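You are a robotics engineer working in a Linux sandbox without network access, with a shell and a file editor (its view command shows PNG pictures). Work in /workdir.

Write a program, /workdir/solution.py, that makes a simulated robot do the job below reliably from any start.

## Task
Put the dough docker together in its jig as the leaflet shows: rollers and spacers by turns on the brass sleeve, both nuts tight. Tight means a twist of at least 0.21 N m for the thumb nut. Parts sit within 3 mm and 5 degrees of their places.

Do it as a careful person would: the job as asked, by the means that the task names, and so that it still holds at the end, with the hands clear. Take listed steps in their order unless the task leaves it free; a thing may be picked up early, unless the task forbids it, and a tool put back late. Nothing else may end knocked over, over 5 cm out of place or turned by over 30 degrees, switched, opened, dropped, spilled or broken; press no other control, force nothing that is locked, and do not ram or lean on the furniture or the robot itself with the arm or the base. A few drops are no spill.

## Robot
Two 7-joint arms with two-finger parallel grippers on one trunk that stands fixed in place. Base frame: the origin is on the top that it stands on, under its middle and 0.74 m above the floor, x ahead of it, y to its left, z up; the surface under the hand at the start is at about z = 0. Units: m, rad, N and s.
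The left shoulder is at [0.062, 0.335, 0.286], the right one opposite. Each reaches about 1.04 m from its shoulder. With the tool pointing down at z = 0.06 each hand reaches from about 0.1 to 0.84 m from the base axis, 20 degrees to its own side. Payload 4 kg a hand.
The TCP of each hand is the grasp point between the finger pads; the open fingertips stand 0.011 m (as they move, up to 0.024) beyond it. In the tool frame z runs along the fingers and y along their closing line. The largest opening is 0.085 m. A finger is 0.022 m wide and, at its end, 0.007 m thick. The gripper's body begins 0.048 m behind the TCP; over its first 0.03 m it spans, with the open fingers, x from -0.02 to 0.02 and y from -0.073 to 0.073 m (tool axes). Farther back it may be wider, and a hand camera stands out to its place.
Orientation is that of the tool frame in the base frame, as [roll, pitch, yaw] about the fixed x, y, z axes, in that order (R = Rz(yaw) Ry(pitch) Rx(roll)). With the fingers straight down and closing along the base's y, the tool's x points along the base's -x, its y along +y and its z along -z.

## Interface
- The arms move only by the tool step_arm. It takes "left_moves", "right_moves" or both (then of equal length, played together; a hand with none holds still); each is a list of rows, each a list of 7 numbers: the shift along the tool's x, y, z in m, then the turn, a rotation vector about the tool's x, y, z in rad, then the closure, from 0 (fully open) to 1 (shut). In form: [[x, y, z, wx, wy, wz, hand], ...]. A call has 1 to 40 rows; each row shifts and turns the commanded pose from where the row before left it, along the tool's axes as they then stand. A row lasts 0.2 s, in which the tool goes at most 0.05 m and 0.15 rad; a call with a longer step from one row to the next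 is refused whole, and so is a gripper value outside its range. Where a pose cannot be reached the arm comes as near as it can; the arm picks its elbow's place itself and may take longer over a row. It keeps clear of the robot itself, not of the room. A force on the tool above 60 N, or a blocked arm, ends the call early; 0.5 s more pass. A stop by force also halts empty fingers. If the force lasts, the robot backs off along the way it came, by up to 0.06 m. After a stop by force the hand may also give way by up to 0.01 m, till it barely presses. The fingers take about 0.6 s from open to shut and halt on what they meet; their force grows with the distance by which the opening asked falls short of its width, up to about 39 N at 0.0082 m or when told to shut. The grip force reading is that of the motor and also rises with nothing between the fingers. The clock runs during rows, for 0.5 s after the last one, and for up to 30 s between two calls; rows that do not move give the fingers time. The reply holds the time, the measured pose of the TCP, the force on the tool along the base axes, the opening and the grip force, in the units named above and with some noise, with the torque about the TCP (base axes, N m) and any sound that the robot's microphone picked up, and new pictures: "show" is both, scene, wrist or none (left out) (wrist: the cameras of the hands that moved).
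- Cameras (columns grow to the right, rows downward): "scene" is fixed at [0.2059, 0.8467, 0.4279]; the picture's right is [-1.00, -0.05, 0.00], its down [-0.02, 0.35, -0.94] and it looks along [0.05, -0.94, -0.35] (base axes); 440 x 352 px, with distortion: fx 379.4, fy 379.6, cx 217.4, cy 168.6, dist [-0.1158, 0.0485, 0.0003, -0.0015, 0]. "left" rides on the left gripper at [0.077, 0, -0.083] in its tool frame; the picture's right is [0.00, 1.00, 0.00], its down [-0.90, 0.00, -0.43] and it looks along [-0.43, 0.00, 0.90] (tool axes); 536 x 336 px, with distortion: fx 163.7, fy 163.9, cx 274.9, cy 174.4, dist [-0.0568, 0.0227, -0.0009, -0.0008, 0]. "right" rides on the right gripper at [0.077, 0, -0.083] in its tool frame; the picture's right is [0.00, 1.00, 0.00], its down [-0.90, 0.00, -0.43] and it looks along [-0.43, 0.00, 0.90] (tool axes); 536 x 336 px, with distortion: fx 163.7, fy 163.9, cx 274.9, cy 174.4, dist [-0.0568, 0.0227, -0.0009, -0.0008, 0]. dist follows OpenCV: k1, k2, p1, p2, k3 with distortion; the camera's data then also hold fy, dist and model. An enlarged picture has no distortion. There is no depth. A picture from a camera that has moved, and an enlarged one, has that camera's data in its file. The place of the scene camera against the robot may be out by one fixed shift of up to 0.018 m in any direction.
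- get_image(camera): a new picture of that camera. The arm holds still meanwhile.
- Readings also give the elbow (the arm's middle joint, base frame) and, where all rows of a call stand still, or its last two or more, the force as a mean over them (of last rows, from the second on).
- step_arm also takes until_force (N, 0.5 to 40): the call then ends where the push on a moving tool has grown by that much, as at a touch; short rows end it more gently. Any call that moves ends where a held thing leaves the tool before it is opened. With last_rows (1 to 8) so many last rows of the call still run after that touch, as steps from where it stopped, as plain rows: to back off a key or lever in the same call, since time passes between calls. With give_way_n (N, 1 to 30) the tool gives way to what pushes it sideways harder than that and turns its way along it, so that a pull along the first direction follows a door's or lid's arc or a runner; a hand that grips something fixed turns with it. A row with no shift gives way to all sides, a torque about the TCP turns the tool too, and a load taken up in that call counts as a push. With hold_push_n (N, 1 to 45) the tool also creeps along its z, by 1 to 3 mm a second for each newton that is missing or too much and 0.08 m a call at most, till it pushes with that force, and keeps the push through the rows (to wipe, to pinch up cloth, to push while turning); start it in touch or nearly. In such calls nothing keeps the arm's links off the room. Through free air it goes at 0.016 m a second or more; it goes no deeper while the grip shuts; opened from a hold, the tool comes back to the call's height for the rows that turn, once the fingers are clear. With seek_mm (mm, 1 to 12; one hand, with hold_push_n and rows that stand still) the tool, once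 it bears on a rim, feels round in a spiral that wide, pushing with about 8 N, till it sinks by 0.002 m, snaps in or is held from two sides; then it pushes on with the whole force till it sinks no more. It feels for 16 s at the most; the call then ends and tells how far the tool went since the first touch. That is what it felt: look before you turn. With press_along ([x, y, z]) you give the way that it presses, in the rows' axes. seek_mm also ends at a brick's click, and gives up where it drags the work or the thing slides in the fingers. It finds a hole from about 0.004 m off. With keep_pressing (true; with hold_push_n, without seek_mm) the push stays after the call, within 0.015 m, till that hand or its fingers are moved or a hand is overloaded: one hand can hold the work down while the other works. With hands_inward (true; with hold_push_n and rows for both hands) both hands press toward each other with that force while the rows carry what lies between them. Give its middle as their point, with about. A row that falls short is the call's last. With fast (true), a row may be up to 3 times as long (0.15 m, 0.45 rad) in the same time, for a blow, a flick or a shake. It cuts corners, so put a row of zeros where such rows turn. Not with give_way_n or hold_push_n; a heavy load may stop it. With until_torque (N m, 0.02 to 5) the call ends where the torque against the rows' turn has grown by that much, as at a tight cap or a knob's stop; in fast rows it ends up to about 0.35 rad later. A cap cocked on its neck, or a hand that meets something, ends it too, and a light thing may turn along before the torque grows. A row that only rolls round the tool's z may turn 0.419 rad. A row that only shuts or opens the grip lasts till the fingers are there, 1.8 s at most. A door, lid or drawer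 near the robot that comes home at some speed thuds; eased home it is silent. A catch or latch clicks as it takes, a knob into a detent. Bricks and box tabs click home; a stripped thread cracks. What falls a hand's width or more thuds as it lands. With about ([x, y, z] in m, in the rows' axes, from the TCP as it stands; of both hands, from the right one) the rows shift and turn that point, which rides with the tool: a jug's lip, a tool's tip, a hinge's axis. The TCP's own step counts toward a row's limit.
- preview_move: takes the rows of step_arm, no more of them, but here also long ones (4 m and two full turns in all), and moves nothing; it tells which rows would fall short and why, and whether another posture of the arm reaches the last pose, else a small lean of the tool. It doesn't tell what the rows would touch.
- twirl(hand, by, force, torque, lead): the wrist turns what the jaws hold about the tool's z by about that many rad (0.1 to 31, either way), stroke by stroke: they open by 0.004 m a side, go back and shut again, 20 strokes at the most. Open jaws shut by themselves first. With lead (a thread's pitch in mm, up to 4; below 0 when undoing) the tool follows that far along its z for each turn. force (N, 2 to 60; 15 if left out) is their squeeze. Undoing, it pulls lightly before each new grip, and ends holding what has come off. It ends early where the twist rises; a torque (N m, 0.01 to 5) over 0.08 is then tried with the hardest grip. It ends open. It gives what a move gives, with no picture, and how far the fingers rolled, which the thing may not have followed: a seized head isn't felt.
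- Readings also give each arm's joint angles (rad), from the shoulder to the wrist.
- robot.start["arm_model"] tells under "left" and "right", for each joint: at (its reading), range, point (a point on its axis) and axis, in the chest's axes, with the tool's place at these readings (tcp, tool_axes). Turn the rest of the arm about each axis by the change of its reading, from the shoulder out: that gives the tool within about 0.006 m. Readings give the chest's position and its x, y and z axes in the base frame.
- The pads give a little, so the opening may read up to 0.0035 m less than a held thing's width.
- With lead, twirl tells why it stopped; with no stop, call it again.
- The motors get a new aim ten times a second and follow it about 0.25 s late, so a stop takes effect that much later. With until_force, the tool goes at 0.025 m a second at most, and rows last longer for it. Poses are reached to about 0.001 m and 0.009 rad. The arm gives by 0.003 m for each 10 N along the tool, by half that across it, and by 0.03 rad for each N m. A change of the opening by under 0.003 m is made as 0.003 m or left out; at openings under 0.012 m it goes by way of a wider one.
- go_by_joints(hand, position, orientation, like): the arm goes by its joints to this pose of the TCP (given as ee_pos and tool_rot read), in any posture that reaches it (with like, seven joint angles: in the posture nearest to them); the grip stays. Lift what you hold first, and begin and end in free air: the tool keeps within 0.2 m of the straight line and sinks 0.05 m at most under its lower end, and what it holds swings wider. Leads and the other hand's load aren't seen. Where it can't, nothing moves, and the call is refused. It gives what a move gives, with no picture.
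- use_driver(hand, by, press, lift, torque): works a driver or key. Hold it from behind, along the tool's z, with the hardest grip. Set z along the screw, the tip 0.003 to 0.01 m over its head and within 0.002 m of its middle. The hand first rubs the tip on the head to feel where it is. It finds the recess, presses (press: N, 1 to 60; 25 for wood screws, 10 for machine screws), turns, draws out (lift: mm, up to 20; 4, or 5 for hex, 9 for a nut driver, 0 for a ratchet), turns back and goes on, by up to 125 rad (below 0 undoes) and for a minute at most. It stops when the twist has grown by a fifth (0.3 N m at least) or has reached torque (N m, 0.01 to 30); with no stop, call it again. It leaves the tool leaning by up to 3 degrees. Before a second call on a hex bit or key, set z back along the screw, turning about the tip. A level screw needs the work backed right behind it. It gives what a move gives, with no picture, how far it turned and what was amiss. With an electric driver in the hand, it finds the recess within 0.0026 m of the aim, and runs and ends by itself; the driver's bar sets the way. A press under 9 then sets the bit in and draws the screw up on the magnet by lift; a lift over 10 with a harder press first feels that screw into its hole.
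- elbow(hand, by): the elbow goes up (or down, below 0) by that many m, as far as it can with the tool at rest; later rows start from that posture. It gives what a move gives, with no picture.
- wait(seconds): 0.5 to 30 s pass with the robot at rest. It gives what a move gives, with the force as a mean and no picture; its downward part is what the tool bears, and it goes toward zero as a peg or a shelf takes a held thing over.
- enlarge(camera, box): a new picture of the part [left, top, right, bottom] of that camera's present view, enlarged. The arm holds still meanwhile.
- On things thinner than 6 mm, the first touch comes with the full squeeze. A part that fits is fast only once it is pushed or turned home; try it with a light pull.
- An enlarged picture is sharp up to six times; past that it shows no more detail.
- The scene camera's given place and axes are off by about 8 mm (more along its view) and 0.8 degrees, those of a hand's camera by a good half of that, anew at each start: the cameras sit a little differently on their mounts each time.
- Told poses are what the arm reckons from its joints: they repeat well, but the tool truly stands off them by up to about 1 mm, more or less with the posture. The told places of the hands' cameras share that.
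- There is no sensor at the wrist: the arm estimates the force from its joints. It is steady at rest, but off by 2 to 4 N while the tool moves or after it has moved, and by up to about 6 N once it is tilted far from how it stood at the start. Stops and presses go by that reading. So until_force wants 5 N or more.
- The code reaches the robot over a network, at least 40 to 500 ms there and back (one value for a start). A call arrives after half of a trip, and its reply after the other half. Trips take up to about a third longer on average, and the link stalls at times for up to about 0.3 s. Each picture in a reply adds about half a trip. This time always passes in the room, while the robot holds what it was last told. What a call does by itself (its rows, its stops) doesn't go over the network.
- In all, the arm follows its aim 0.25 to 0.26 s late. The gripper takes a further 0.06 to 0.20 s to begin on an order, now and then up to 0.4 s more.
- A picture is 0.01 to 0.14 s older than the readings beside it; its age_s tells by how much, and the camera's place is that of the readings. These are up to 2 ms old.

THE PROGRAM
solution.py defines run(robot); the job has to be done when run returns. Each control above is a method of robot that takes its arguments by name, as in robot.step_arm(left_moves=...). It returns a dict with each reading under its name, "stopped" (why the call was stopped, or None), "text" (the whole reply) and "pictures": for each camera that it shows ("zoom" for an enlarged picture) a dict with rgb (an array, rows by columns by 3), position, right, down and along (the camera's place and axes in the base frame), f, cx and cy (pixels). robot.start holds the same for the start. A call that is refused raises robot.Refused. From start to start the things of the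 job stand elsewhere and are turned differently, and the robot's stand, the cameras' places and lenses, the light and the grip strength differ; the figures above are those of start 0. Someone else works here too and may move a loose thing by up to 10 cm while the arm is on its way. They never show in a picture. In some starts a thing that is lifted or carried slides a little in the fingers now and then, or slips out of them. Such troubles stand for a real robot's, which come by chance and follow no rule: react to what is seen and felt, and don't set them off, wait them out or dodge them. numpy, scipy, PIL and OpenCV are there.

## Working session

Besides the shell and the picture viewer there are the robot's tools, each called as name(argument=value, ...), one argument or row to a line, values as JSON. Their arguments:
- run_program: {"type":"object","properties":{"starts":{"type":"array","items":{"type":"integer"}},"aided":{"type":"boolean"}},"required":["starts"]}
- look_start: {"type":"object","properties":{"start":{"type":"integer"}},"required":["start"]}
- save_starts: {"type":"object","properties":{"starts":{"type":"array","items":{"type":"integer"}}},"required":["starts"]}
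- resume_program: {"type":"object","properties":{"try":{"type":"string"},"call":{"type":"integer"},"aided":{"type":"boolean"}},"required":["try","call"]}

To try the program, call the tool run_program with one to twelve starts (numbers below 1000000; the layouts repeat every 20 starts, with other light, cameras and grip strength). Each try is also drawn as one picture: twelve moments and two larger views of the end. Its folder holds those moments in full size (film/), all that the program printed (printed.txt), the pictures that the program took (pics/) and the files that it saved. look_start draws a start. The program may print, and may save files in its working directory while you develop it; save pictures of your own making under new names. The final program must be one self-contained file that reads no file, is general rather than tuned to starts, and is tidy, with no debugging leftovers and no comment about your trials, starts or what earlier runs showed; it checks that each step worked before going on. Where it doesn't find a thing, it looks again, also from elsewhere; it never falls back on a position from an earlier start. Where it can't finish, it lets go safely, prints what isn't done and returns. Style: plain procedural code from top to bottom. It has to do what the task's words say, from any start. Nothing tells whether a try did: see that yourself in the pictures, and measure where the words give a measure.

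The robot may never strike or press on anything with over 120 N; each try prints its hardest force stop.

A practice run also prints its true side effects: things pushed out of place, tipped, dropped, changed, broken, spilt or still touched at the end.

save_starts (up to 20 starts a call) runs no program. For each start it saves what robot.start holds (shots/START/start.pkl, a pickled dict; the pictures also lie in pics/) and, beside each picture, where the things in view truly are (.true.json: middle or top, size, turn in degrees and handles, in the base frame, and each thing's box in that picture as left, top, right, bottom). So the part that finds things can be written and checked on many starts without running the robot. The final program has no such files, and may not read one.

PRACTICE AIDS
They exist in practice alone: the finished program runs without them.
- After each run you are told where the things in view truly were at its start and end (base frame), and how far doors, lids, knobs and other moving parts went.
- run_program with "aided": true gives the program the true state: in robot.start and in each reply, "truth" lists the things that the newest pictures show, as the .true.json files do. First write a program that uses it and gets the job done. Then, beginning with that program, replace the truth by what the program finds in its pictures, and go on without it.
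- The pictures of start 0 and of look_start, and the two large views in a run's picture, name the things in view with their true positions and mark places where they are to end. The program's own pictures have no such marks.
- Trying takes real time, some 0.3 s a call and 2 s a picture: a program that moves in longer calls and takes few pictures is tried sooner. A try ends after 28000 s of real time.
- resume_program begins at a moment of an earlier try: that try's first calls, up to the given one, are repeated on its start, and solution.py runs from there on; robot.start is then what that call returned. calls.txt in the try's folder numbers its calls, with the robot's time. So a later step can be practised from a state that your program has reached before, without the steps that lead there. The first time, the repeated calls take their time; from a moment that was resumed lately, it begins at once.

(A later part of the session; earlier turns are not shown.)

```bash
cd /workdir && cat build.sh && wc -l src/*.py dev/*.py && cat src/1_head.py src/2_arm.py
```

```text
#!/bin/bash
cd /workdir; python3 - "$@" <<'P'
import glob,sys
t='\n\n\n'.join(open(f).read().strip('\n') for f in sorted(glob.glob('src/*.py'))+sys.argv[1:])+'\n'
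open('solution.py','w').write(t); compile(t,'solution.py','exec'); print(t.count('\n'),'lines')
P
  106 src/1_head.py
  163 src/2_arm.py
  225 src/3_see.py
  199 src/5_plan.py
  242 src/6_job.py
   36 dev/aid.py
   20 dev/peek.py
  991 total
"""Puts the dough docker together in its jig, in the order of the leaflet.

The hand cameras find the jig, the parts and what stands in the way, and are calibrated on the jig.
Each part is looked at before it is taken, measured in the fingers, threaded on under a force limit
and looked at again in its place. Lengths are in metres, angles in radians; a pose is (place, axes).
"""
from itertools import combinations, product
from types import SimpleNamespace as Record

import cv2
import numpy as np
from scipy.spatial import cKDTree
from scipy.spatial.transform import Rotation

X, Y, Z = np.eye(3)
DOWN = np.diag([-1.0, 1.0, -1.0])
HANDS = ("right", "left")

# The robot.
UPPER_ARM, FOREARM, WRIST_TO_TCP = 0.4208, 0.3143, 0.3095
WIDEST, HALF_PAD = 0.0853, 0.011
TRAVEL_HEIGHT, PARK_HEIGHT, HOVER = 0.33, 0.42, 0.06

# The frame in its jig. The jig's x runs from the wooden grip's post to the rollers' post.
POST_X, POST_RADIUS = 0.055, 0.004
BOARD_TOP, FRAME_TOP, SLEEVE_TOP, PLATE_TOP, POST_TOP = 0.008, 0.017, 0.109, 0.114, 0.126
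THREAD_PITCH, NUT_TORQUE = 1.25, 0.33

# The parts, each about its own z: radius, half its height, radius of the bore's mouth, width between
# the pads, and how far below its top the fingertips go.
SHAPES = {
    "sleeve": Record(radius=0.007, half=0.046, mouth=0.0055, width=0.014, depth=0.030),
    "roller": Record(radius=0.0171, half=0.005, mouth=0.0085, width=0.054, depth=0.0085),
    "spacer": Record(radius=0.0139, half=0.005, mouth=0.0085, width=0.028, depth=0.008),
    "grip": Record(radius=0.0139, half=0.046, mouth=0.0055, width=0.028, depth=0.030),
    "plate": Record(radius=0.016, half=0.0025, mouth=0.005, width=0.032, depth=0.008),
    "nut": Record(radius=0.0147, half=0.005, mouth=0.0049, width=0.030, depth=0.0095),
}
TUBES = ("sleeve", "grip")
PIN_STEP, PIN_REACH = np.pi / 6, 0.028
COLLAR = 0.004

# What the program knows at any moment; begin() fills it.
S = Record()


class Stuck(Exception):
    """The job cannot go on."""


# ---------------------------------------------------------------- geometry

def unit(v):
    return v / np.linalg.norm(v, axis=-1, keepdims=True)


def apart(a, b):
    return float(np.linalg.norm(np.subtract(a, b)))


def rot(vector):
    return cv2.Rodrigues(np.asarray(vector, float))[0]


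def turn_between(R0, R1):
    """The rotation vector from R0 to R1, in the axes of R0."""
    return Rotation.from_matrix(R0.T @ R1).as_rotvec()


def swing(a, b):
    """The least rotation that lays direction a on direction b."""
    across = np.cross(a, b)
    return rot(across / (np.linalg.norm(across) + 1e-12) * np.arctan2(np.linalg.norm(across), a @ b))


def heading(v):
    return np.arctan2(v[1], v[0])


def bearing(angle):
    return np.array([np.cos(angle), np.sin(angle), 0.0])


def wrapped(angle, period=2 * np.pi):
    return (angle + period / 2) % period - period / 2


def at_height(p, z):
    return np.array([p[0], p[1], z])


def thing(kind, p, R=np.eye(3)):
    return Record(kind=kind, p=np.array(p, float), R=np.array(R), score=0.0, clutter=np.zeros((0, 4)))


def upright(part):
    return abs(part.R[2, 2]) > 0.9


def underside(kind):
    """How far a part reaches below its middle; the nut has a collar under its knurled head."""
    return SHAPES[kind].half + (COLLAR if kind == "nut" else 0.0)


def on_jig(x, z):
    return at_height(S.jig.p + x * S.jig.R[:, 0], z)
# ---------------------------------------------------------------- the arms

def call(control, **arguments):
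    reply = getattr(S.robot, control)(**arguments)
    S.now.update(reply)
    return reply


def tool(hand):
    return np.array(S.now[hand + "_ee_pos"]), Rotation.from_euler("xyz", S.now[hand + "_tool_rot"]).as_matrix()


def joints(hand):
    return np.array(S.now[hand + "_joint angles"])


def opening(hand):
    return S.now[hand + "_gripper_width"]


def fingertip(width):
    """How far the fingertips stand beyond the TCP; they swing on a link."""
    return np.sqrt(0.05715 ** 2 - (width / 2 - 0.0049) ** 2) - 0.032


def read_arm(hand):
    """The shoulder's place, the joints' senses and the tool's axes with all joints at zero."""
    model = S.robot.start["arm_model"][hand]
    R, senses = np.eye(3), []
    for angle, axis in zip(model["at"], np.array(model["axis"])):
        senses.append(np.sign((R @ axis).sum()))
        R = R @ rot(-angle * axis)
    shoulder = at_height(model["point"][0], model["point"][1][2]) + S.robot.start["chest position"]
    return Record(shoulder=shoulder, senses=np.array(senses), axes=R @ np.array(model["tool_axes"]).T,
                  limits=np.array(model["range"]))


def zyz(R):
    return np.array([np.arctan2(R[1, 2], R[0, 2]), np.arccos(np.clip(R[2, 2], -1, 1)), np.arctan2(R[2, 1], -R[2, 0])])


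def posture(hand, pose, swivel=0.0):
    """Joint angles, elbow and wrist for a pose, with the elbow up; None if the arm cannot take it."""
    arm, (p, R) = S.arms[hand], pose
    wrist = p - WRIST_TO_TCP * R[:, 2]
    span = apart(wrist, arm.shoulder)
    if not 0.255 < span < 0.724:
        return None
    out = (wrist - arm.shoulder) / span
    hinge = rot(swivel * out) @ unit(np.array([-out[1], out[0], 0.0]))
    lift = np.arccos((UPPER_ARM ** 2 + span ** 2 - FOREARM ** 2) / (2 * UPPER_ARM * span))
    bend = np.arccos((span ** 2 - UPPER_ARM ** 2 - FOREARM ** 2) / (2 * UPPER_ARM * FOREARM))
    along = rot(-lift * hinge) @ out
    upper = np.c_[np.cross(hinge, along), hinge, along]
    angles = np.r_[zyz(upper), bend, zyz((upper @ rot(bend * Y)).T @ R @ arm.axes.T)]
    for first in (0, 4):
        if abs(angles[first + 2 if first == 0 else first]) > 2.0:
            angles[first:first + 3] = wrapped(angles[first:first + 3] * [1, -1, 1] + [np.pi, 0, np.pi])
    angles *= arm.senses
    room = np.minimum(angles - arm.limits[:, 0], arm.limits[:, 1] - angles)
    if room[[0, 1, 2, 4, 6]].min() < 0.15 or room[5] < 0.06 or abs(angles[5]) < 0.2:
        return None
    return Record(angles=angles, elbow=arm.shoulder + UPPER_ARM * along, wrist=wrist, span=span)


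def rows_along(hand, poses, step):
    """The rows of step_arm that lead from the commanded pose through these poses."""
    (p, R), rows = S.aim[hand], []
    closure = float(np.clip(1 - S.asked[hand] / WIDEST, 0, 1))
    for p1, R1 in poses:
        turn = turn_between(R, R1)
        count = int(np.ceil(max(apart(p, p1) / step, np.linalg.norm(turn) / 0.1, 1)))
        for k in range(count):
            rows.append([*((R @ rot(turn * k / count)).T @ (p1 - p) / count), *(turn / count), closure])
        p, R = p1, R1
    return np.array(rows).tolist()


def move(hand, poses, step=0.03, **options):
    """Moves on straight lines through the poses and comes to rest; tells whether the tool got there."""
    rows = rows_along(hand, poses + poses[-1:], step)
    for first in range(0, len(rows), 40):
        stopped = call("step_arm", **{hand + "_moves": rows[first:first + 40]}, **options)["stopped"]
        if stopped:
            break
    p, R = tool(hand)
    arrived = not stopped and apart(p, poses[-1][0]) < 0.003 and np.linalg.norm(turn_between(R, poses[-1][1])) < 0.03
    S.aim[hand] = (poses[-1][0] + 0.2 * (p - poses[-1][0]), poses[-1][1]) if arrived else (p, R)
    return arrived


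def shifted(hand, by):
    return S.aim[hand][0] + by, S.aim[hand][1]


def would_arrive(hand, poses):
    return "fall short" not in S.robot.preview_move(**{hand + "_moves": rows_along(hand, poses, 0.1)})["text"]


def set_fingers(hand, width):
    S.asked[hand] = width
    call("step_arm", **{hand + "_moves": rows_along(hand, [S.aim[hand]] * 3, 1.0)})


def swing_to(hand, pose, angles):
    """Goes by the joints from one high pose to another; tells whether the tool got there."""
    try:
        call("go_by_joints", hand=hand, position=pose[0].tolist(), like=angles.tolist(),
             orientation=Rotation.from_matrix(pose[1]).as_euler("xyz").tolist())
    except S.robot.Refused:
        return False
    arrived = not S.now["stopped"] and apart(tool(hand)[0], pose[0]) < 0.003
    S.aim[hand] = pose if arrived else tool(hand)
    return arrived


def overhead(hand, pose, height):
    """The pose at this height above the given one, drawn in as far as the arm's reach needs."""
    p, R = at_height(pose[0], max(height, pose[0][2])), pose[1]
    out = p - WRIST_TO_TCP * R[:, 2] - S.arms[hand].shoulder
    level = np.hypot(out[0], out[1])
    return p - at_height(out, 0) * max(0.0, 1 - np.sqrt(0.70 ** 2 - out[2] ** 2) / level), R


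def travel_height(hand):
    return TRAVEL_HEIGHT + (0.04 if hand in S.held and S.held[hand].kind in TUBES else 0.0)


def rise(hand):
    """Lifts the hand to the height at which it travels: straight up at first."""
    if S.aim[hand][0][2] < travel_height(hand) - 0.01:
        low = overhead(hand, S.aim[hand], min(S.aim[hand][0][2] + HOVER, travel_height(hand)))
        move(hand, [low, overhead(hand, low, travel_height(hand))])


def park(hand):
    """Puts the hand high up beside its own shoulder, out of the other one's way."""
    side = np.sign(S.arms[hand].shoulder[1])
    place = at_height(S.arms[hand].shoulder + 0.36 * bearing(1.15 * side), PARK_HEIGHT)
    if apart(tool(hand)[0], place) > 0.02:
        rise(hand)
        poses = [(place, rot(yaw * Z) @ DOWN) for yaw in np.arange(0, 2 * np.pi, 0.3)]
        options = [(pose, bent.angles) for pose in poses for bent in [posture(hand, pose)] if bent]
        for pose, angles in sorted(options, key=lambda option: apart(option[1], joints(hand)))[::4]:
            if swing_to(hand, pose, angles):
                return


def close_by(way):
    return apart(S.aim[way.hand][0], way.poses[0][0]) < 0.045 and apart(way.angles[1], joints(way.hand)) < 0.9


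def go_high(way):
    """Goes to the top of a planned way; tells whether the tool got there."""
    park(HANDS[1 - HANDS.index(way.hand)])
    rise(way.hand)
    return swing_to(way.hand, way.top, way.angles[0])


def go_low(way):
    """Goes on to the first low pose of a planned way, if the arm can follow all of the way."""
    lead = [] if close_by(way) else [overhead(way.hand, way.poses[0], way.poses[0][0][2] + HOVER)]
    return would_arrive(way.hand, lead + way.poses) and move(way.hand, lead + way.poses[:1])
```

```bash
cd /workdir && cat src/3_see.py src/5_plan.py
```

```text
# ---------------------------------------------------------------- pictures

def camera_axes(picture):
    u, _, v = np.linalg.svd(np.c_[picture["right"], picture["down"], picture["along"]])
    return u @ v


def as_view(hand, picture):
    """A picture without distortion, with its camera and the pose of the tool that took it."""
    p, R = np.array(picture["position"]), camera_axes(picture)
    place, axes = S.mount[hand]
    return Record(hand=hand, p=p, R=R, f=picture["f"], c=np.array([picture["cx"], picture["cy"]]) - 0.5,
                  rgb=picture["rgb"], tone=np.log(picture["rgb"].astype(np.float32) + 25), tensors={},
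                  tool=(p - R @ axes.T @ place, R @ axes.T), holding=hand in S.held)


def look(hand, points=None, margin=0.03):
    """Takes a picture: all of the camera's view, or enlarged to hold the points and a margin round them."""
    lens = S.robot.start["pictures"][hand]
    size = np.array(lens["rgb"].shape[1::-1])
    box = np.r_[0, 0, size]
    if points is not None:
        (p, R), (place, axes) = tool(hand), S.mount[hand]
        around = np.reshape(points, (-1, 1, 3)) + margin * np.r_[np.eye(3), -np.eye(3)]
        seen = ((around.reshape(-1, 3) - p) @ R - place) @ axes
        flat = np.clip(seen[:, :2] / np.maximum(seen[:, 2:], 0.02), -1.6, 1.6)
        r2 = (flat ** 2).sum(1, keepdims=True)
        pixels = [lens["cx"], lens["cy"]] + lens["f"] * flat * (1 + lens["dist"][0] * r2 + lens["dist"][1] * r2 ** 2)
        half = size / 2 * np.clip((np.ptp(pixels, axis=0) / size).max(), 1 / 6, 1)
        middle = np.clip((pixels.min(0) + pixels.max(0)) / 2, half, size - half)
        box = np.r_[middle - half, middle + half]
    return as_view(hand, S.robot.enlarge(camera=hand, box=np.round(box).astype(int).tolist())["pictures"]["zoom"])


def eye(view):
    """The camera's pose, corrected by what is known of how it sits on its mount."""
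    error = S.mount_error[view.hand]
    return view.p + view.R @ error[:3], view.R @ rot(error[3:])


def project(view, points):
    p, R = eye(view)
    seen = (points - p) @ R
    return view.c + view.f * seen[..., :2] / np.maximum(seen[..., 2:], 1e-3)


def rays(view, pixels):
    flat = (np.asarray(pixels, float) - view.c) / view.f
    return unit(np.concatenate([flat, np.ones_like(flat[..., :1])], axis=-1)) @ eye(view)[1].T


def on_level(view, pixels, z):
    """Where the pixels' rays meet the level z."""
    p, along = eye(view)[0], rays(view, pixels)
    return p + along * (z - p[2]) / np.minimum(along[..., 2:], -0.05)


def in_sight(view, pixels):
    """Which pixels lie in the picture and clear of the open gripper."""
    across, down = np.moveaxis((pixels - view.c) / view.f, -1, 0)
    behind_gripper = (down > 0.65) | ((down > 0.15) & (abs(across) > 0.3) & (abs(across) < 2.2 * down + 0.3))
    return ((pixels > 2) & (pixels < np.array(view.rgb.shape[1::-1]) - 3)).all(-1) & (view.holding | ~behind_gripper)


def sample(image, pixels):
    """The image's values at a rows-by-columns array of pixels."""
    return cv2.remap(image, pixels.astype(np.float32), None, cv2.INTER_LINEAR, borderMode=cv2.BORDER_REPLICATE)


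# ---------------------------------------------------------------- outlines: rows of point and tangent

def arc(x, y, z, radius, first=0.0, last=2 * np.pi, count=32):
    a = first + (np.arange(count) + 0.5) / count * (last - first)
    return np.c_[x + radius * np.cos(a), y + radius * np.sin(a), np.full(count, z), -np.sin(a), np.cos(a), 0 * a]


def segment(a, b, count):
    a, b = np.array(a, float), np.array(b, float)
    return np.c_[a + np.outer((np.arange(count) + 0.5) / count, b - a), np.tile(unit(b - a), (count, 1))]


def flanks(seen_from, x, radius, low, high, count):
    """The two sides of an upright cylinder."""
    towards = seen_from - x * X
    spread = np.arccos(min(1.0, radius / np.hypot(towards[0], towards[1])))
    feet = [x * X + radius * bearing(heading(towards) + side * spread) for side in (1, -1)]
    return [segment(foot + low * Z, foot + high * Z, count) for foot in feet] if spread > 0.3 else []


def stadium(z):
    radius = SHAPES["plate"].radius
    return ([segment([-POST_X, s * radius, z], [POST_X, s * radius, z], 20) for s in (1, -1)]
            + [arc(s * POST_X, 0, z, radius, -s * np.pi / 2, (2 - s) * np.pi / 2, 12) for s in (1, -1)])


def jig_outline(seen_from):
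    lines = stadium(FRAME_TOP - 0.0005)
    for s in (1, -1):
        z = 0.011 * (s * seen_from[:2] < [0.105, 0.045])
        lines += [segment([s * 0.105, -0.04, z[0]], [s * 0.105, 0.04, z[0]], 8),
                  segment([-0.1, s * 0.045, z[1]], [0.1, s * 0.045, z[1]], 16),
                  arc(s * 0.094, 0.034, 0.013, 0.0047, count=12), arc(s * 0.094, -0.034, 0.013, 0.0047, count=12),
                  arc(s * POST_X, 0, POST_TOP, 0.003, count=12)]
        lines += flanks(seen_from, s * POST_X, POST_RADIUS, SLEEVE_TOP, POST_TOP - 0.001, 6)
    return lines


def round_outline(shape, seen_from):
    lines = flanks(seen_from, 0, shape.radius, -shape.half, shape.half, 24 if shape.half > 0.02 else 5)
    middle, spread = heading(seen_from), np.arccos(min(1.0, shape.radius / np.hypot(seen_from[0], seen_from[1])))
    for end in (1, -1):
        if end * seen_from[2] > shape.half + 0.15 * np.hypot(seen_from[0], seen_from[1]):
            lines += [arc(0, 0, end * shape.half, shape.radius), arc(0, 0, end * shape.half, shape.mouth, count=20)]
        elif spread > 0.3:
            lines.append(arc(0, 0, end * shape.half, shape.radius, middle - spread, middle + spread, 12))
    return lines


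def outline(view, part):
    """The edges that a thing shows to the camera, in the base frame."""
    seen_from = part.R.T @ (eye(view)[0] - part.p)
    near = np.sign(seen_from[2])
    if part.kind == "jig":
        lines = jig_outline(seen_from)
    elif part.kind == "post":
        lines = [arc(0, 0, 0, 0.003, count=24)] + flanks(seen_from, 0, POST_RADIUS, -0.011, -0.001, 10)
    elif part.kind == "plate":
        shape = SHAPES["plate"]
        lines = stadium(near * shape.half) + [arc(s * POST_X, 0, near * shape.half, shape.mouth, count=16) for s in (1, -1)]
    elif part.kind == "roller":
        shape = SHAPES["roller"]
        lines = [arc(0, 0, near * shape.half, shape.radius), arc(0, 0, near * shape.half, shape.mouth)]
        for R, s in product([rot(k * PIN_STEP * Z) for k in range(12)], (1, -1)):
            lines.append(segment(R @ [0.021, s * 0.003, 0], R @ [PIN_REACH, s * 0.0015, 0], 2))
    else:
        lines = round_outline(SHAPES[part.kind], seen_from)
    lines = np.vstack(lines)
    return part.p + lines[:, :3] @ part.R.T, lines[:, 3:] @ part.R.T


# ---------------------------------------------------------------- fitting outlines to pictures

def normals(view, points, tangents):
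    along = project(view, points + 1e-4 * tangents) - project(view, points) + 1e-9
    return unit(along)[:, ::-1] * [-1, 1]


def pixels_per_metre(view, point):
    p, R = eye(view)
    return view.f / max((point - p) @ R[:, 2], 0.03)


def edge_directions(view, blur):
    """The doubled direction of the edge at each pixel, near unit length where the edge is clear."""
    blur = max(0.8, round(blur * 2) / 2)
    if blur not in view.tensors:
        soft = cv2.GaussianBlur(view.tone, (0, 0), min(blur, 1.5))
        gx, gy = cv2.Sobel(soft, -1, 1, 0) / 8, cv2.Sobel(soft, -1, 0, 1) / 8
        tensor = np.dstack([(gx * gx - gy * gy).sum(2), (2 * gx * gy).sum(2), (gx * gx + gy * gy).sum(2)])
        view.tensors[blur] = cv2.GaussianBlur(tensor[..., :2] / (tensor[..., 2:] + 0.025 ** 2), (0, 0), blur * 0.7)
    return view.tensors[blur]


def agreement(view, part, shifts=np.zeros((1, 3)), blur=0.0):
    """How well the outline lies on edges, from about 0 to 1, for each shift of the thing."""
    points, tangents = outline(view, part)
    nx, ny = normals(view, points, tangents).T
    pixels = project(view, points + shifts[:, None])
    field = sample(edge_directions(view, blur * pixels_per_metre(view, part.p)), pixels)
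    shown = in_sight(view, pixels)
    along = (field[..., 0] * (nx * nx - ny * ny) + field[..., 1] * 2 * nx * ny) * shown
    return along.sum(1) / np.maximum(shown.sum(1), 0.7 * len(points))


def search(view, part, span, step, turns=np.zeros((1, 3)), plane=(X, Y)):
    """Lays the thing where its outline agrees best, among turns and a grid of shifts."""
    grid = np.arange(-span, span + step / 2, step)
    shifts = np.array([a * plane[0] + b * plane[1] for a in grid for b in grid])
    turned = [thing(part.kind, part.p, rot(turn) @ part.R) for turn in turns]
    scores = np.array([agreement(view, option, shifts, step / 2) for option in turned])
    best_turn, best_shift = np.unravel_index(scores.argmax(), scores.shape)
    part.p, part.R, part.score = part.p + shifts[best_shift], turned[best_turn].R, scores.max()


def edge_offsets(view, part, reach):
    """Outline points, how their pixels move with them, the pixel offsets to the nearest clear edges, and weights."""
    points, tangents = outline(view, part)
    pixels, across = project(view, points), normals(view, points, tangents)
    reach = max(2.0, reach * pixels_per_metre(view, part.p))
    steps = np.arange(-reach - 1, reach + 1.1, 0.5)
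    soft = cv2.GaussianBlur(view.tone, (0, 0), 0.8)
    profile = sum(sample(soft, (pixels + side * across[:, ::-1] * [-1, 1])[:, None] + steps[:, None] * across[:, None])
                  for side in (-1.2, 0, 1.2)) / 3
    slope = np.linalg.norm(profile[:, 2:] - profile[:, :-2], axis=2)
    before, middle, after, steps = slope[:, :-2], slope[:, 1:-1], slope[:, 2:], steps[2:-2]
    merit = np.minimum(middle, 0.2) * (middle > before) * (middle >= after) * np.exp(-0.5 * (steps / reach) ** 2)
    best = np.arange(len(points)), merit.argmax(1)
    offsets = steps[best[1]] + 0.25 * (before - after)[best] / np.minimum((before - 2 * middle + after)[best], -1e-6)
    weights = np.minimum(merit[best] / 0.06, 1) ** 2 * in_sight(view, pixels) / (1 + (2.5 * offsets / reach) ** 2)
    gains = np.stack([((project(view, points + 1e-5 * axis) - pixels) * across).sum(1) * 1e5 for axis in np.eye(3)], 1)
    return points, gains, offsets, weights


def fit(views, part, doubt, reaches=(0.002, 0.002, 0.0012, 0.0008, 0.0006, 0.0006), axes=np.eye(3), mount_doubt=None):
    """Refines a thing's pose on the edges in the views.

    doubt holds how far its shift and turn along the axes may be out; with mount_doubt the camera's
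    seat on its mount is refined as well.
    """
    doubt = np.r_[doubt, np.full(6, 1e-9) if mount_doubt is None else mount_doubt]
    total = np.zeros(12)
    for reach in reaches:
        normal, pull = np.diag(1 / doubt ** 2), -total / doubt ** 2
        for view in views:
            points, gains, offsets, weights = edge_offsets(view, part, reach)
            p, R = eye(view)
            slopes = np.c_[gains @ axes, np.cross(points - part.p, gains) @ axes,
                           -gains @ R, -np.cross(points - p, gains) @ R]
            normal += slopes.T @ (slopes * weights[:, None]) / 4
            pull += slopes.T @ (offsets * weights) / 4
        change = np.linalg.solve(normal, pull)
        total += change
        part.p, part.R = part.p + axes @ change[:3], rot(axes @ change[3:6]) @ part.R
        S.mount_error[views[0].hand] += change[6:]
    part.score = float(np.mean([agreement(view, part)[0] for view in views]))
# ---------------------------------------------------------------- planning

def hand_hull(width):
    """Balls (x, y, z, radius) that cover the fingers, and balls that cover the rest of the hand."""
    tip, half = fingertip(width), width / 2
    fingers = [[x, s * (half + radius), tip - back, radius] for s in (1, -1) for x in (-0.0075, 0, 0.0075)
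               for back, radius in ((0.0035, 0.0035), (0.012, 0.0045), (0.024, 0.006))]
    body = [[0, s * y, z, radius] for s in (1, -1) for y, z, radius in
            ((half + 0.012, tip - 0.043, 0.015), (0.04 + 0.3 * half, -0.052, 0.02), (0.045, -0.078, 0.024))]
    body += [[0, 0, -0.072, 0.024], [0, 0, -0.11, 0.042], [0, 0, -0.15, 0.045], [0, 0, -0.18, 0.065],
             [0, 0, -0.24, 0.05], [0, 0, -WRIST_TO_TCP, 0.055], [0.082, 0, -0.092, 0.028], [0.055, 0, -0.115, 0.028]]
    return np.array(fingers), np.array(body)


def gap(balls, pose, columns):
    """The least room between balls that ride with a pose and upright columns (x, y, top, radius)."""
    centres = pose[0] + balls[:, :3] @ pose[1].T
    room = centres[:, 2] - balls[:, 3]
    if len(columns):
        beside = np.hypot(centres[:, :1] - columns[:, 0], centres[:, 1:2] - columns[:, 1]) - columns[:, 3]
        above = centres[:, 2:] - columns[:, 2]
        outside = np.hypot(np.maximum(beside, 0), np.maximum(above, 0)) + np.minimum(np.maximum(beside, above), 0)
        room = np.minimum(room, outside.min(1) - balls[:, 3])
    return room.min()


def tall_things(part=None, post=None):
    """Columns for all that stands in the way, but for the part to be taken or the post to be served."""
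    columns = [[*S.arms[hand].shoulder[:2], 0.3, 0.05] for hand in HANDS] + [[-0.05, 0, 0.1, 0.055], [-0.05, 0, 0.8, 0.025]]
    for x in (POST_X, -POST_X):
        if x != post:
            columns.append([*on_jig(x, 0)[:2], POST_TOP + 0.003, 0.015])
            if x > 0 and S.stack_top > FRAME_TOP:
                columns.append([*on_jig(x, 0)[:2], S.stack_top, PIN_REACH])
    for other in S.parts:
        if other is not part and other.kind in TUBES and upright(other):
            columns.append([*other.p[:2], other.p[2] + SHAPES[other.kind].half, SHAPES[other.kind].radius + 0.004])
    return np.vstack([columns, S.room])


def plan_way(hand, poses, width, columns, height=TRAVEL_HEIGHT, wrist_room=0.0):
    """A way from overhead through the poses, with the arm's postures and a cost; None if there is none."""
    top = overhead(hand, poses[0], height)
    for swivel in (0, 0.35, -0.35, 0.7, -0.7):
        bents = []
        for pose in poses[::-1] + [top]:
            bents.insert(0, posture(hand, pose, swivel))
            if bents[0] is None:
                break
        if bents[0] and abs(np.diff([bent.angles[4:] for bent in bents], axis=0)).max() < 1.3:
            break
    else:
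        return None
    if abs(bents[-1].angles[6]) > S.arms[hand].limits[6, 1] - wrist_room:
        return None
    fingers, body = hand_hull(width)
    passed = poses + [(poses[0][0] + k * (top[0] - poses[0][0]), top[1]) for k in (0.25, 0.5, 1.0)]
    forearm = np.c_[np.linspace(bents[-1].wrist, bents[-1].elbow, 5), np.full(5, 0.05)]
    room = min([gap(body, pose, columns) for pose in passed] + [gap(forearm, (0 * Z, np.eye(3)), columns)])
    if room < 0.003 or min(gap(fingers, pose, columns) for pose in passed) < -0.0005:
        return None
    cost = (abs(swivel) + 40 * max(0.0, 0.035 - room) + 0.25 * apart(bents[1].angles, joints(hand))
            + 20 * max(0.0, 0.28 - bents[-1].span, bents[-1].span - 0.70) + 2 * max(0.0, 0.45 - abs(bents[-1].angles[5]))
            + max(0.0, abs(bents[-1].angles[6]) - 2.4))
    return Record(hand=hand, top=top, poses=poses, angles=[bent.angles for bent in bents], cost=cost, width=width)


def was_refused(hand, R, refused):
    return any(way.hand == hand and np.linalg.norm(turn_between(way.top[1], R)) < 0.45 for way in refused)


def cheapest(ways):
    return min((way for way in ways if way), key=lambda way: way.cost, default=None)


def carrying(held, centre, yaw):
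    """The tool's pose that stands the held part upright at this place."""
    R = rot(yaw * Z) @ held.R.T
    return centre - R @ held.p, R


def lowest_hold(held, step):
    """How low the part's middle can be brought on its post before the post's tip meets the palm."""
    return max(step.z, POST_TOP + 0.006 - (0.048 + held.p[2]))


def aside_pose(held, step, yaw):
    """The pose from which the camera sees both the held part and the post."""
    p, R = carrying(held, on_jig(step.x, POST_TOP + 0.018 + underside(held.kind)), yaw)
    forward = unit(at_height(np.cross(R[:, 1], -Z), 0))
    return p - (0.032 * R[:, 1] if held.kind == "plate" else (0.018 + SHAPES[held.kind].width / 2) * forward), R


def plan_placing(hand, held, step, refused=()):
    """The best way to bring a held part onto its post."""
    period = {"plate": np.pi, "roller": PIN_STEP}.get(held.kind, np.pi / 8)
    columns, ways = tall_things(post=step.x), []
    for yaw in heading(S.jig.R[:, 0]) + step.turn + np.arange(0, 2 * np.pi - 0.01, period):
        poses = [aside_pose(held, step, yaw), carrying(held, on_jig(step.x, lowest_hold(held, step)), yaw)]
        if not was_refused(hand, poses[0][1], refused):
            way = plan_way(hand, poses, SHAPES[held.kind].width + 0.012, columns,
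                           TRAVEL_HEIGHT + 0.04 * (held.kind in TUBES), 2.0 * (held.kind == "nut"))
            if way:
                way.yaw = yaw
                ways.append(way)
    return cheapest(ways)


def plan_setting_down(hand, held, refused=()):
    """The best way to stand a held part on a cleared spot, from which it can be taken squarely."""
    columns, ways = tall_things(), []
    for spot in S.cleared:
        centre = spot + (underside(held.kind) + 0.0005) * Z
        poses = [(centre + 0.02 * Z, rot(yaw * Z) @ DOWN) for yaw in (0, 2, 4)]
        square = cheapest(plan_way(hand, [pose], 0.045, columns) for pose in poses)
        if square and all(apart(part.p, centre) > 0.07 for part in S.parts):
            for yaw in np.arange(0, 2 * np.pi, np.pi / 4):
                p, R = carrying(held, centre, yaw)
                way = not was_refused(hand, R, refused) and plan_way(hand, [(p + HOVER * Z, R), (p, R)], 0.045, columns)
                if way:
                    way.cost += square.cost
                    way.centre, way.yaw = centre, yaw
                    ways.append(way)
    return cheapest(ways)


def hold(kind, lean, depth, over):
    """The part's pose in the tool's axes for a grasp that leans by this angle about the closing line.

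    The fingers' farthest corners are depth below the part's top, and over beyond its axis.
    """
    shape = SHAPES[kind]
    R = rot(-lean * Y) @ DOWN
    sideways = -R[:, 0] * (np.sign(lean) or 1.0)
    tip = (R[:, 2] * (shape.half - depth + HALF_PAD * abs(np.sin(lean)))
           + sideways * (over - HALF_PAD * abs(np.cos(lean))))
    return thing(kind, fingertip(shape.width) * Z - tip, R)


def holds(part):
    """The ways to hold a part, each with a cost, the squarest first."""
    shape = SHAPES[part.kind]
    if abs(part.R[2, 2]) > 0.5:
        leans = (0, 6, -6) if part.kind == "roller" else (0, 10, -10, 20, -20, 30, 40)
        depth = min(shape.depth, part.p[2] + shape.half - 0.0015) if upright(part) else shape.depth
        return [(0.05 * abs(lean) + 0.3 * (lean < 0), hold(part.kind, np.radians(lean), depth,
                 HALF_PAD + 0.009 * abs(np.sin(np.radians(lean))))) for lean in leans]
    depths = (0.035, 0.05, 0.06) if part.kind in TUBES else (shape.depth,)
    return [(0.03 * abs(lean + 50) + 10 * depth, hold(part.kind, np.radians(lean), depth, min(0.010, shape.radius - 0.0015)))
            for lean in (-50, -40, -60, -30, -70) for depth in depths]


def stances(part):
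    """The part's axes for each direction from which the fingers may close on it."""
    if part.kind == "plate":
        return [part.R @ rot(turn * Z) for turn in (0, np.pi)]
    if part.kind == "roller":
        return [part.R @ rot((k + 0.5) * PIN_STEP * Z) for k in range(12)]
    ends = (1, -1) if abs(part.R[2, 2]) <= 0.5 and part.kind != "nut" else (1,)
    axes = []
    for axis in [end * part.R[:, 2] for end in ends]:
        level = unit(np.cross(Z, axis) + 1e-9 * Y)
        axes += [np.c_[np.cross(level, axis), level, axis] @ rot(k * np.pi / 12 * Z) for k in range(24)]
    return axes


def plan_grasp(part, step, refused):
    """The best way to take a part, with a hand and a hold that can also bring it to its place."""
    columns, best = tall_things(part=part), None
    width = SHAPES[part.kind].width + 0.014
    for (extra, held), hand in product(holds(part), HANDS):
        extra += 0.8 * (hand != S.busy) + 0.5 * (hand not in S.calibrated)
        if best and extra > best.cost:
            continue
        ways = []
        for axes in stances(part):
            R = axes @ held.R.T
            p = part.p - R @ held.p
            if R[2, 2] < -0.4 and abs(R[2, 1]) < 0.45 and not was_refused(hand, R, refused):
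                way = plan_way(hand, [(p + HOVER * Z, R), (p, R)], width, columns)
                if way:
                    way.cost += extra + 3 * abs(R[2, 1]) + 300 * max(0.0, 0.001 - gap(hand_hull(width)[0], (p, R), part.clutter))
                    way.held = thing(part.kind, held.p, held.R @ rot((part.kind == "roller") * PIN_STEP / 2 * Z))
                    ways.append(way)
        way = cheapest(ways)
        if way and not askew(way.held):
            if not plan_placing(hand, way.held, step):
                continue
        elif way:
            way.cost += 1.5
            if not plan_setting_down(hand, way.held):
                continue
        best = cheapest([best, way])
    return best


def askew(held):
    """Whether a nut sits too far off the tool's axis to be turned by the wrist."""
    return held.kind == "nut" and (held.R[2, 2] > -np.cos(0.1) or np.hypot(held.p[0], held.p[1]) > 0.003)
```

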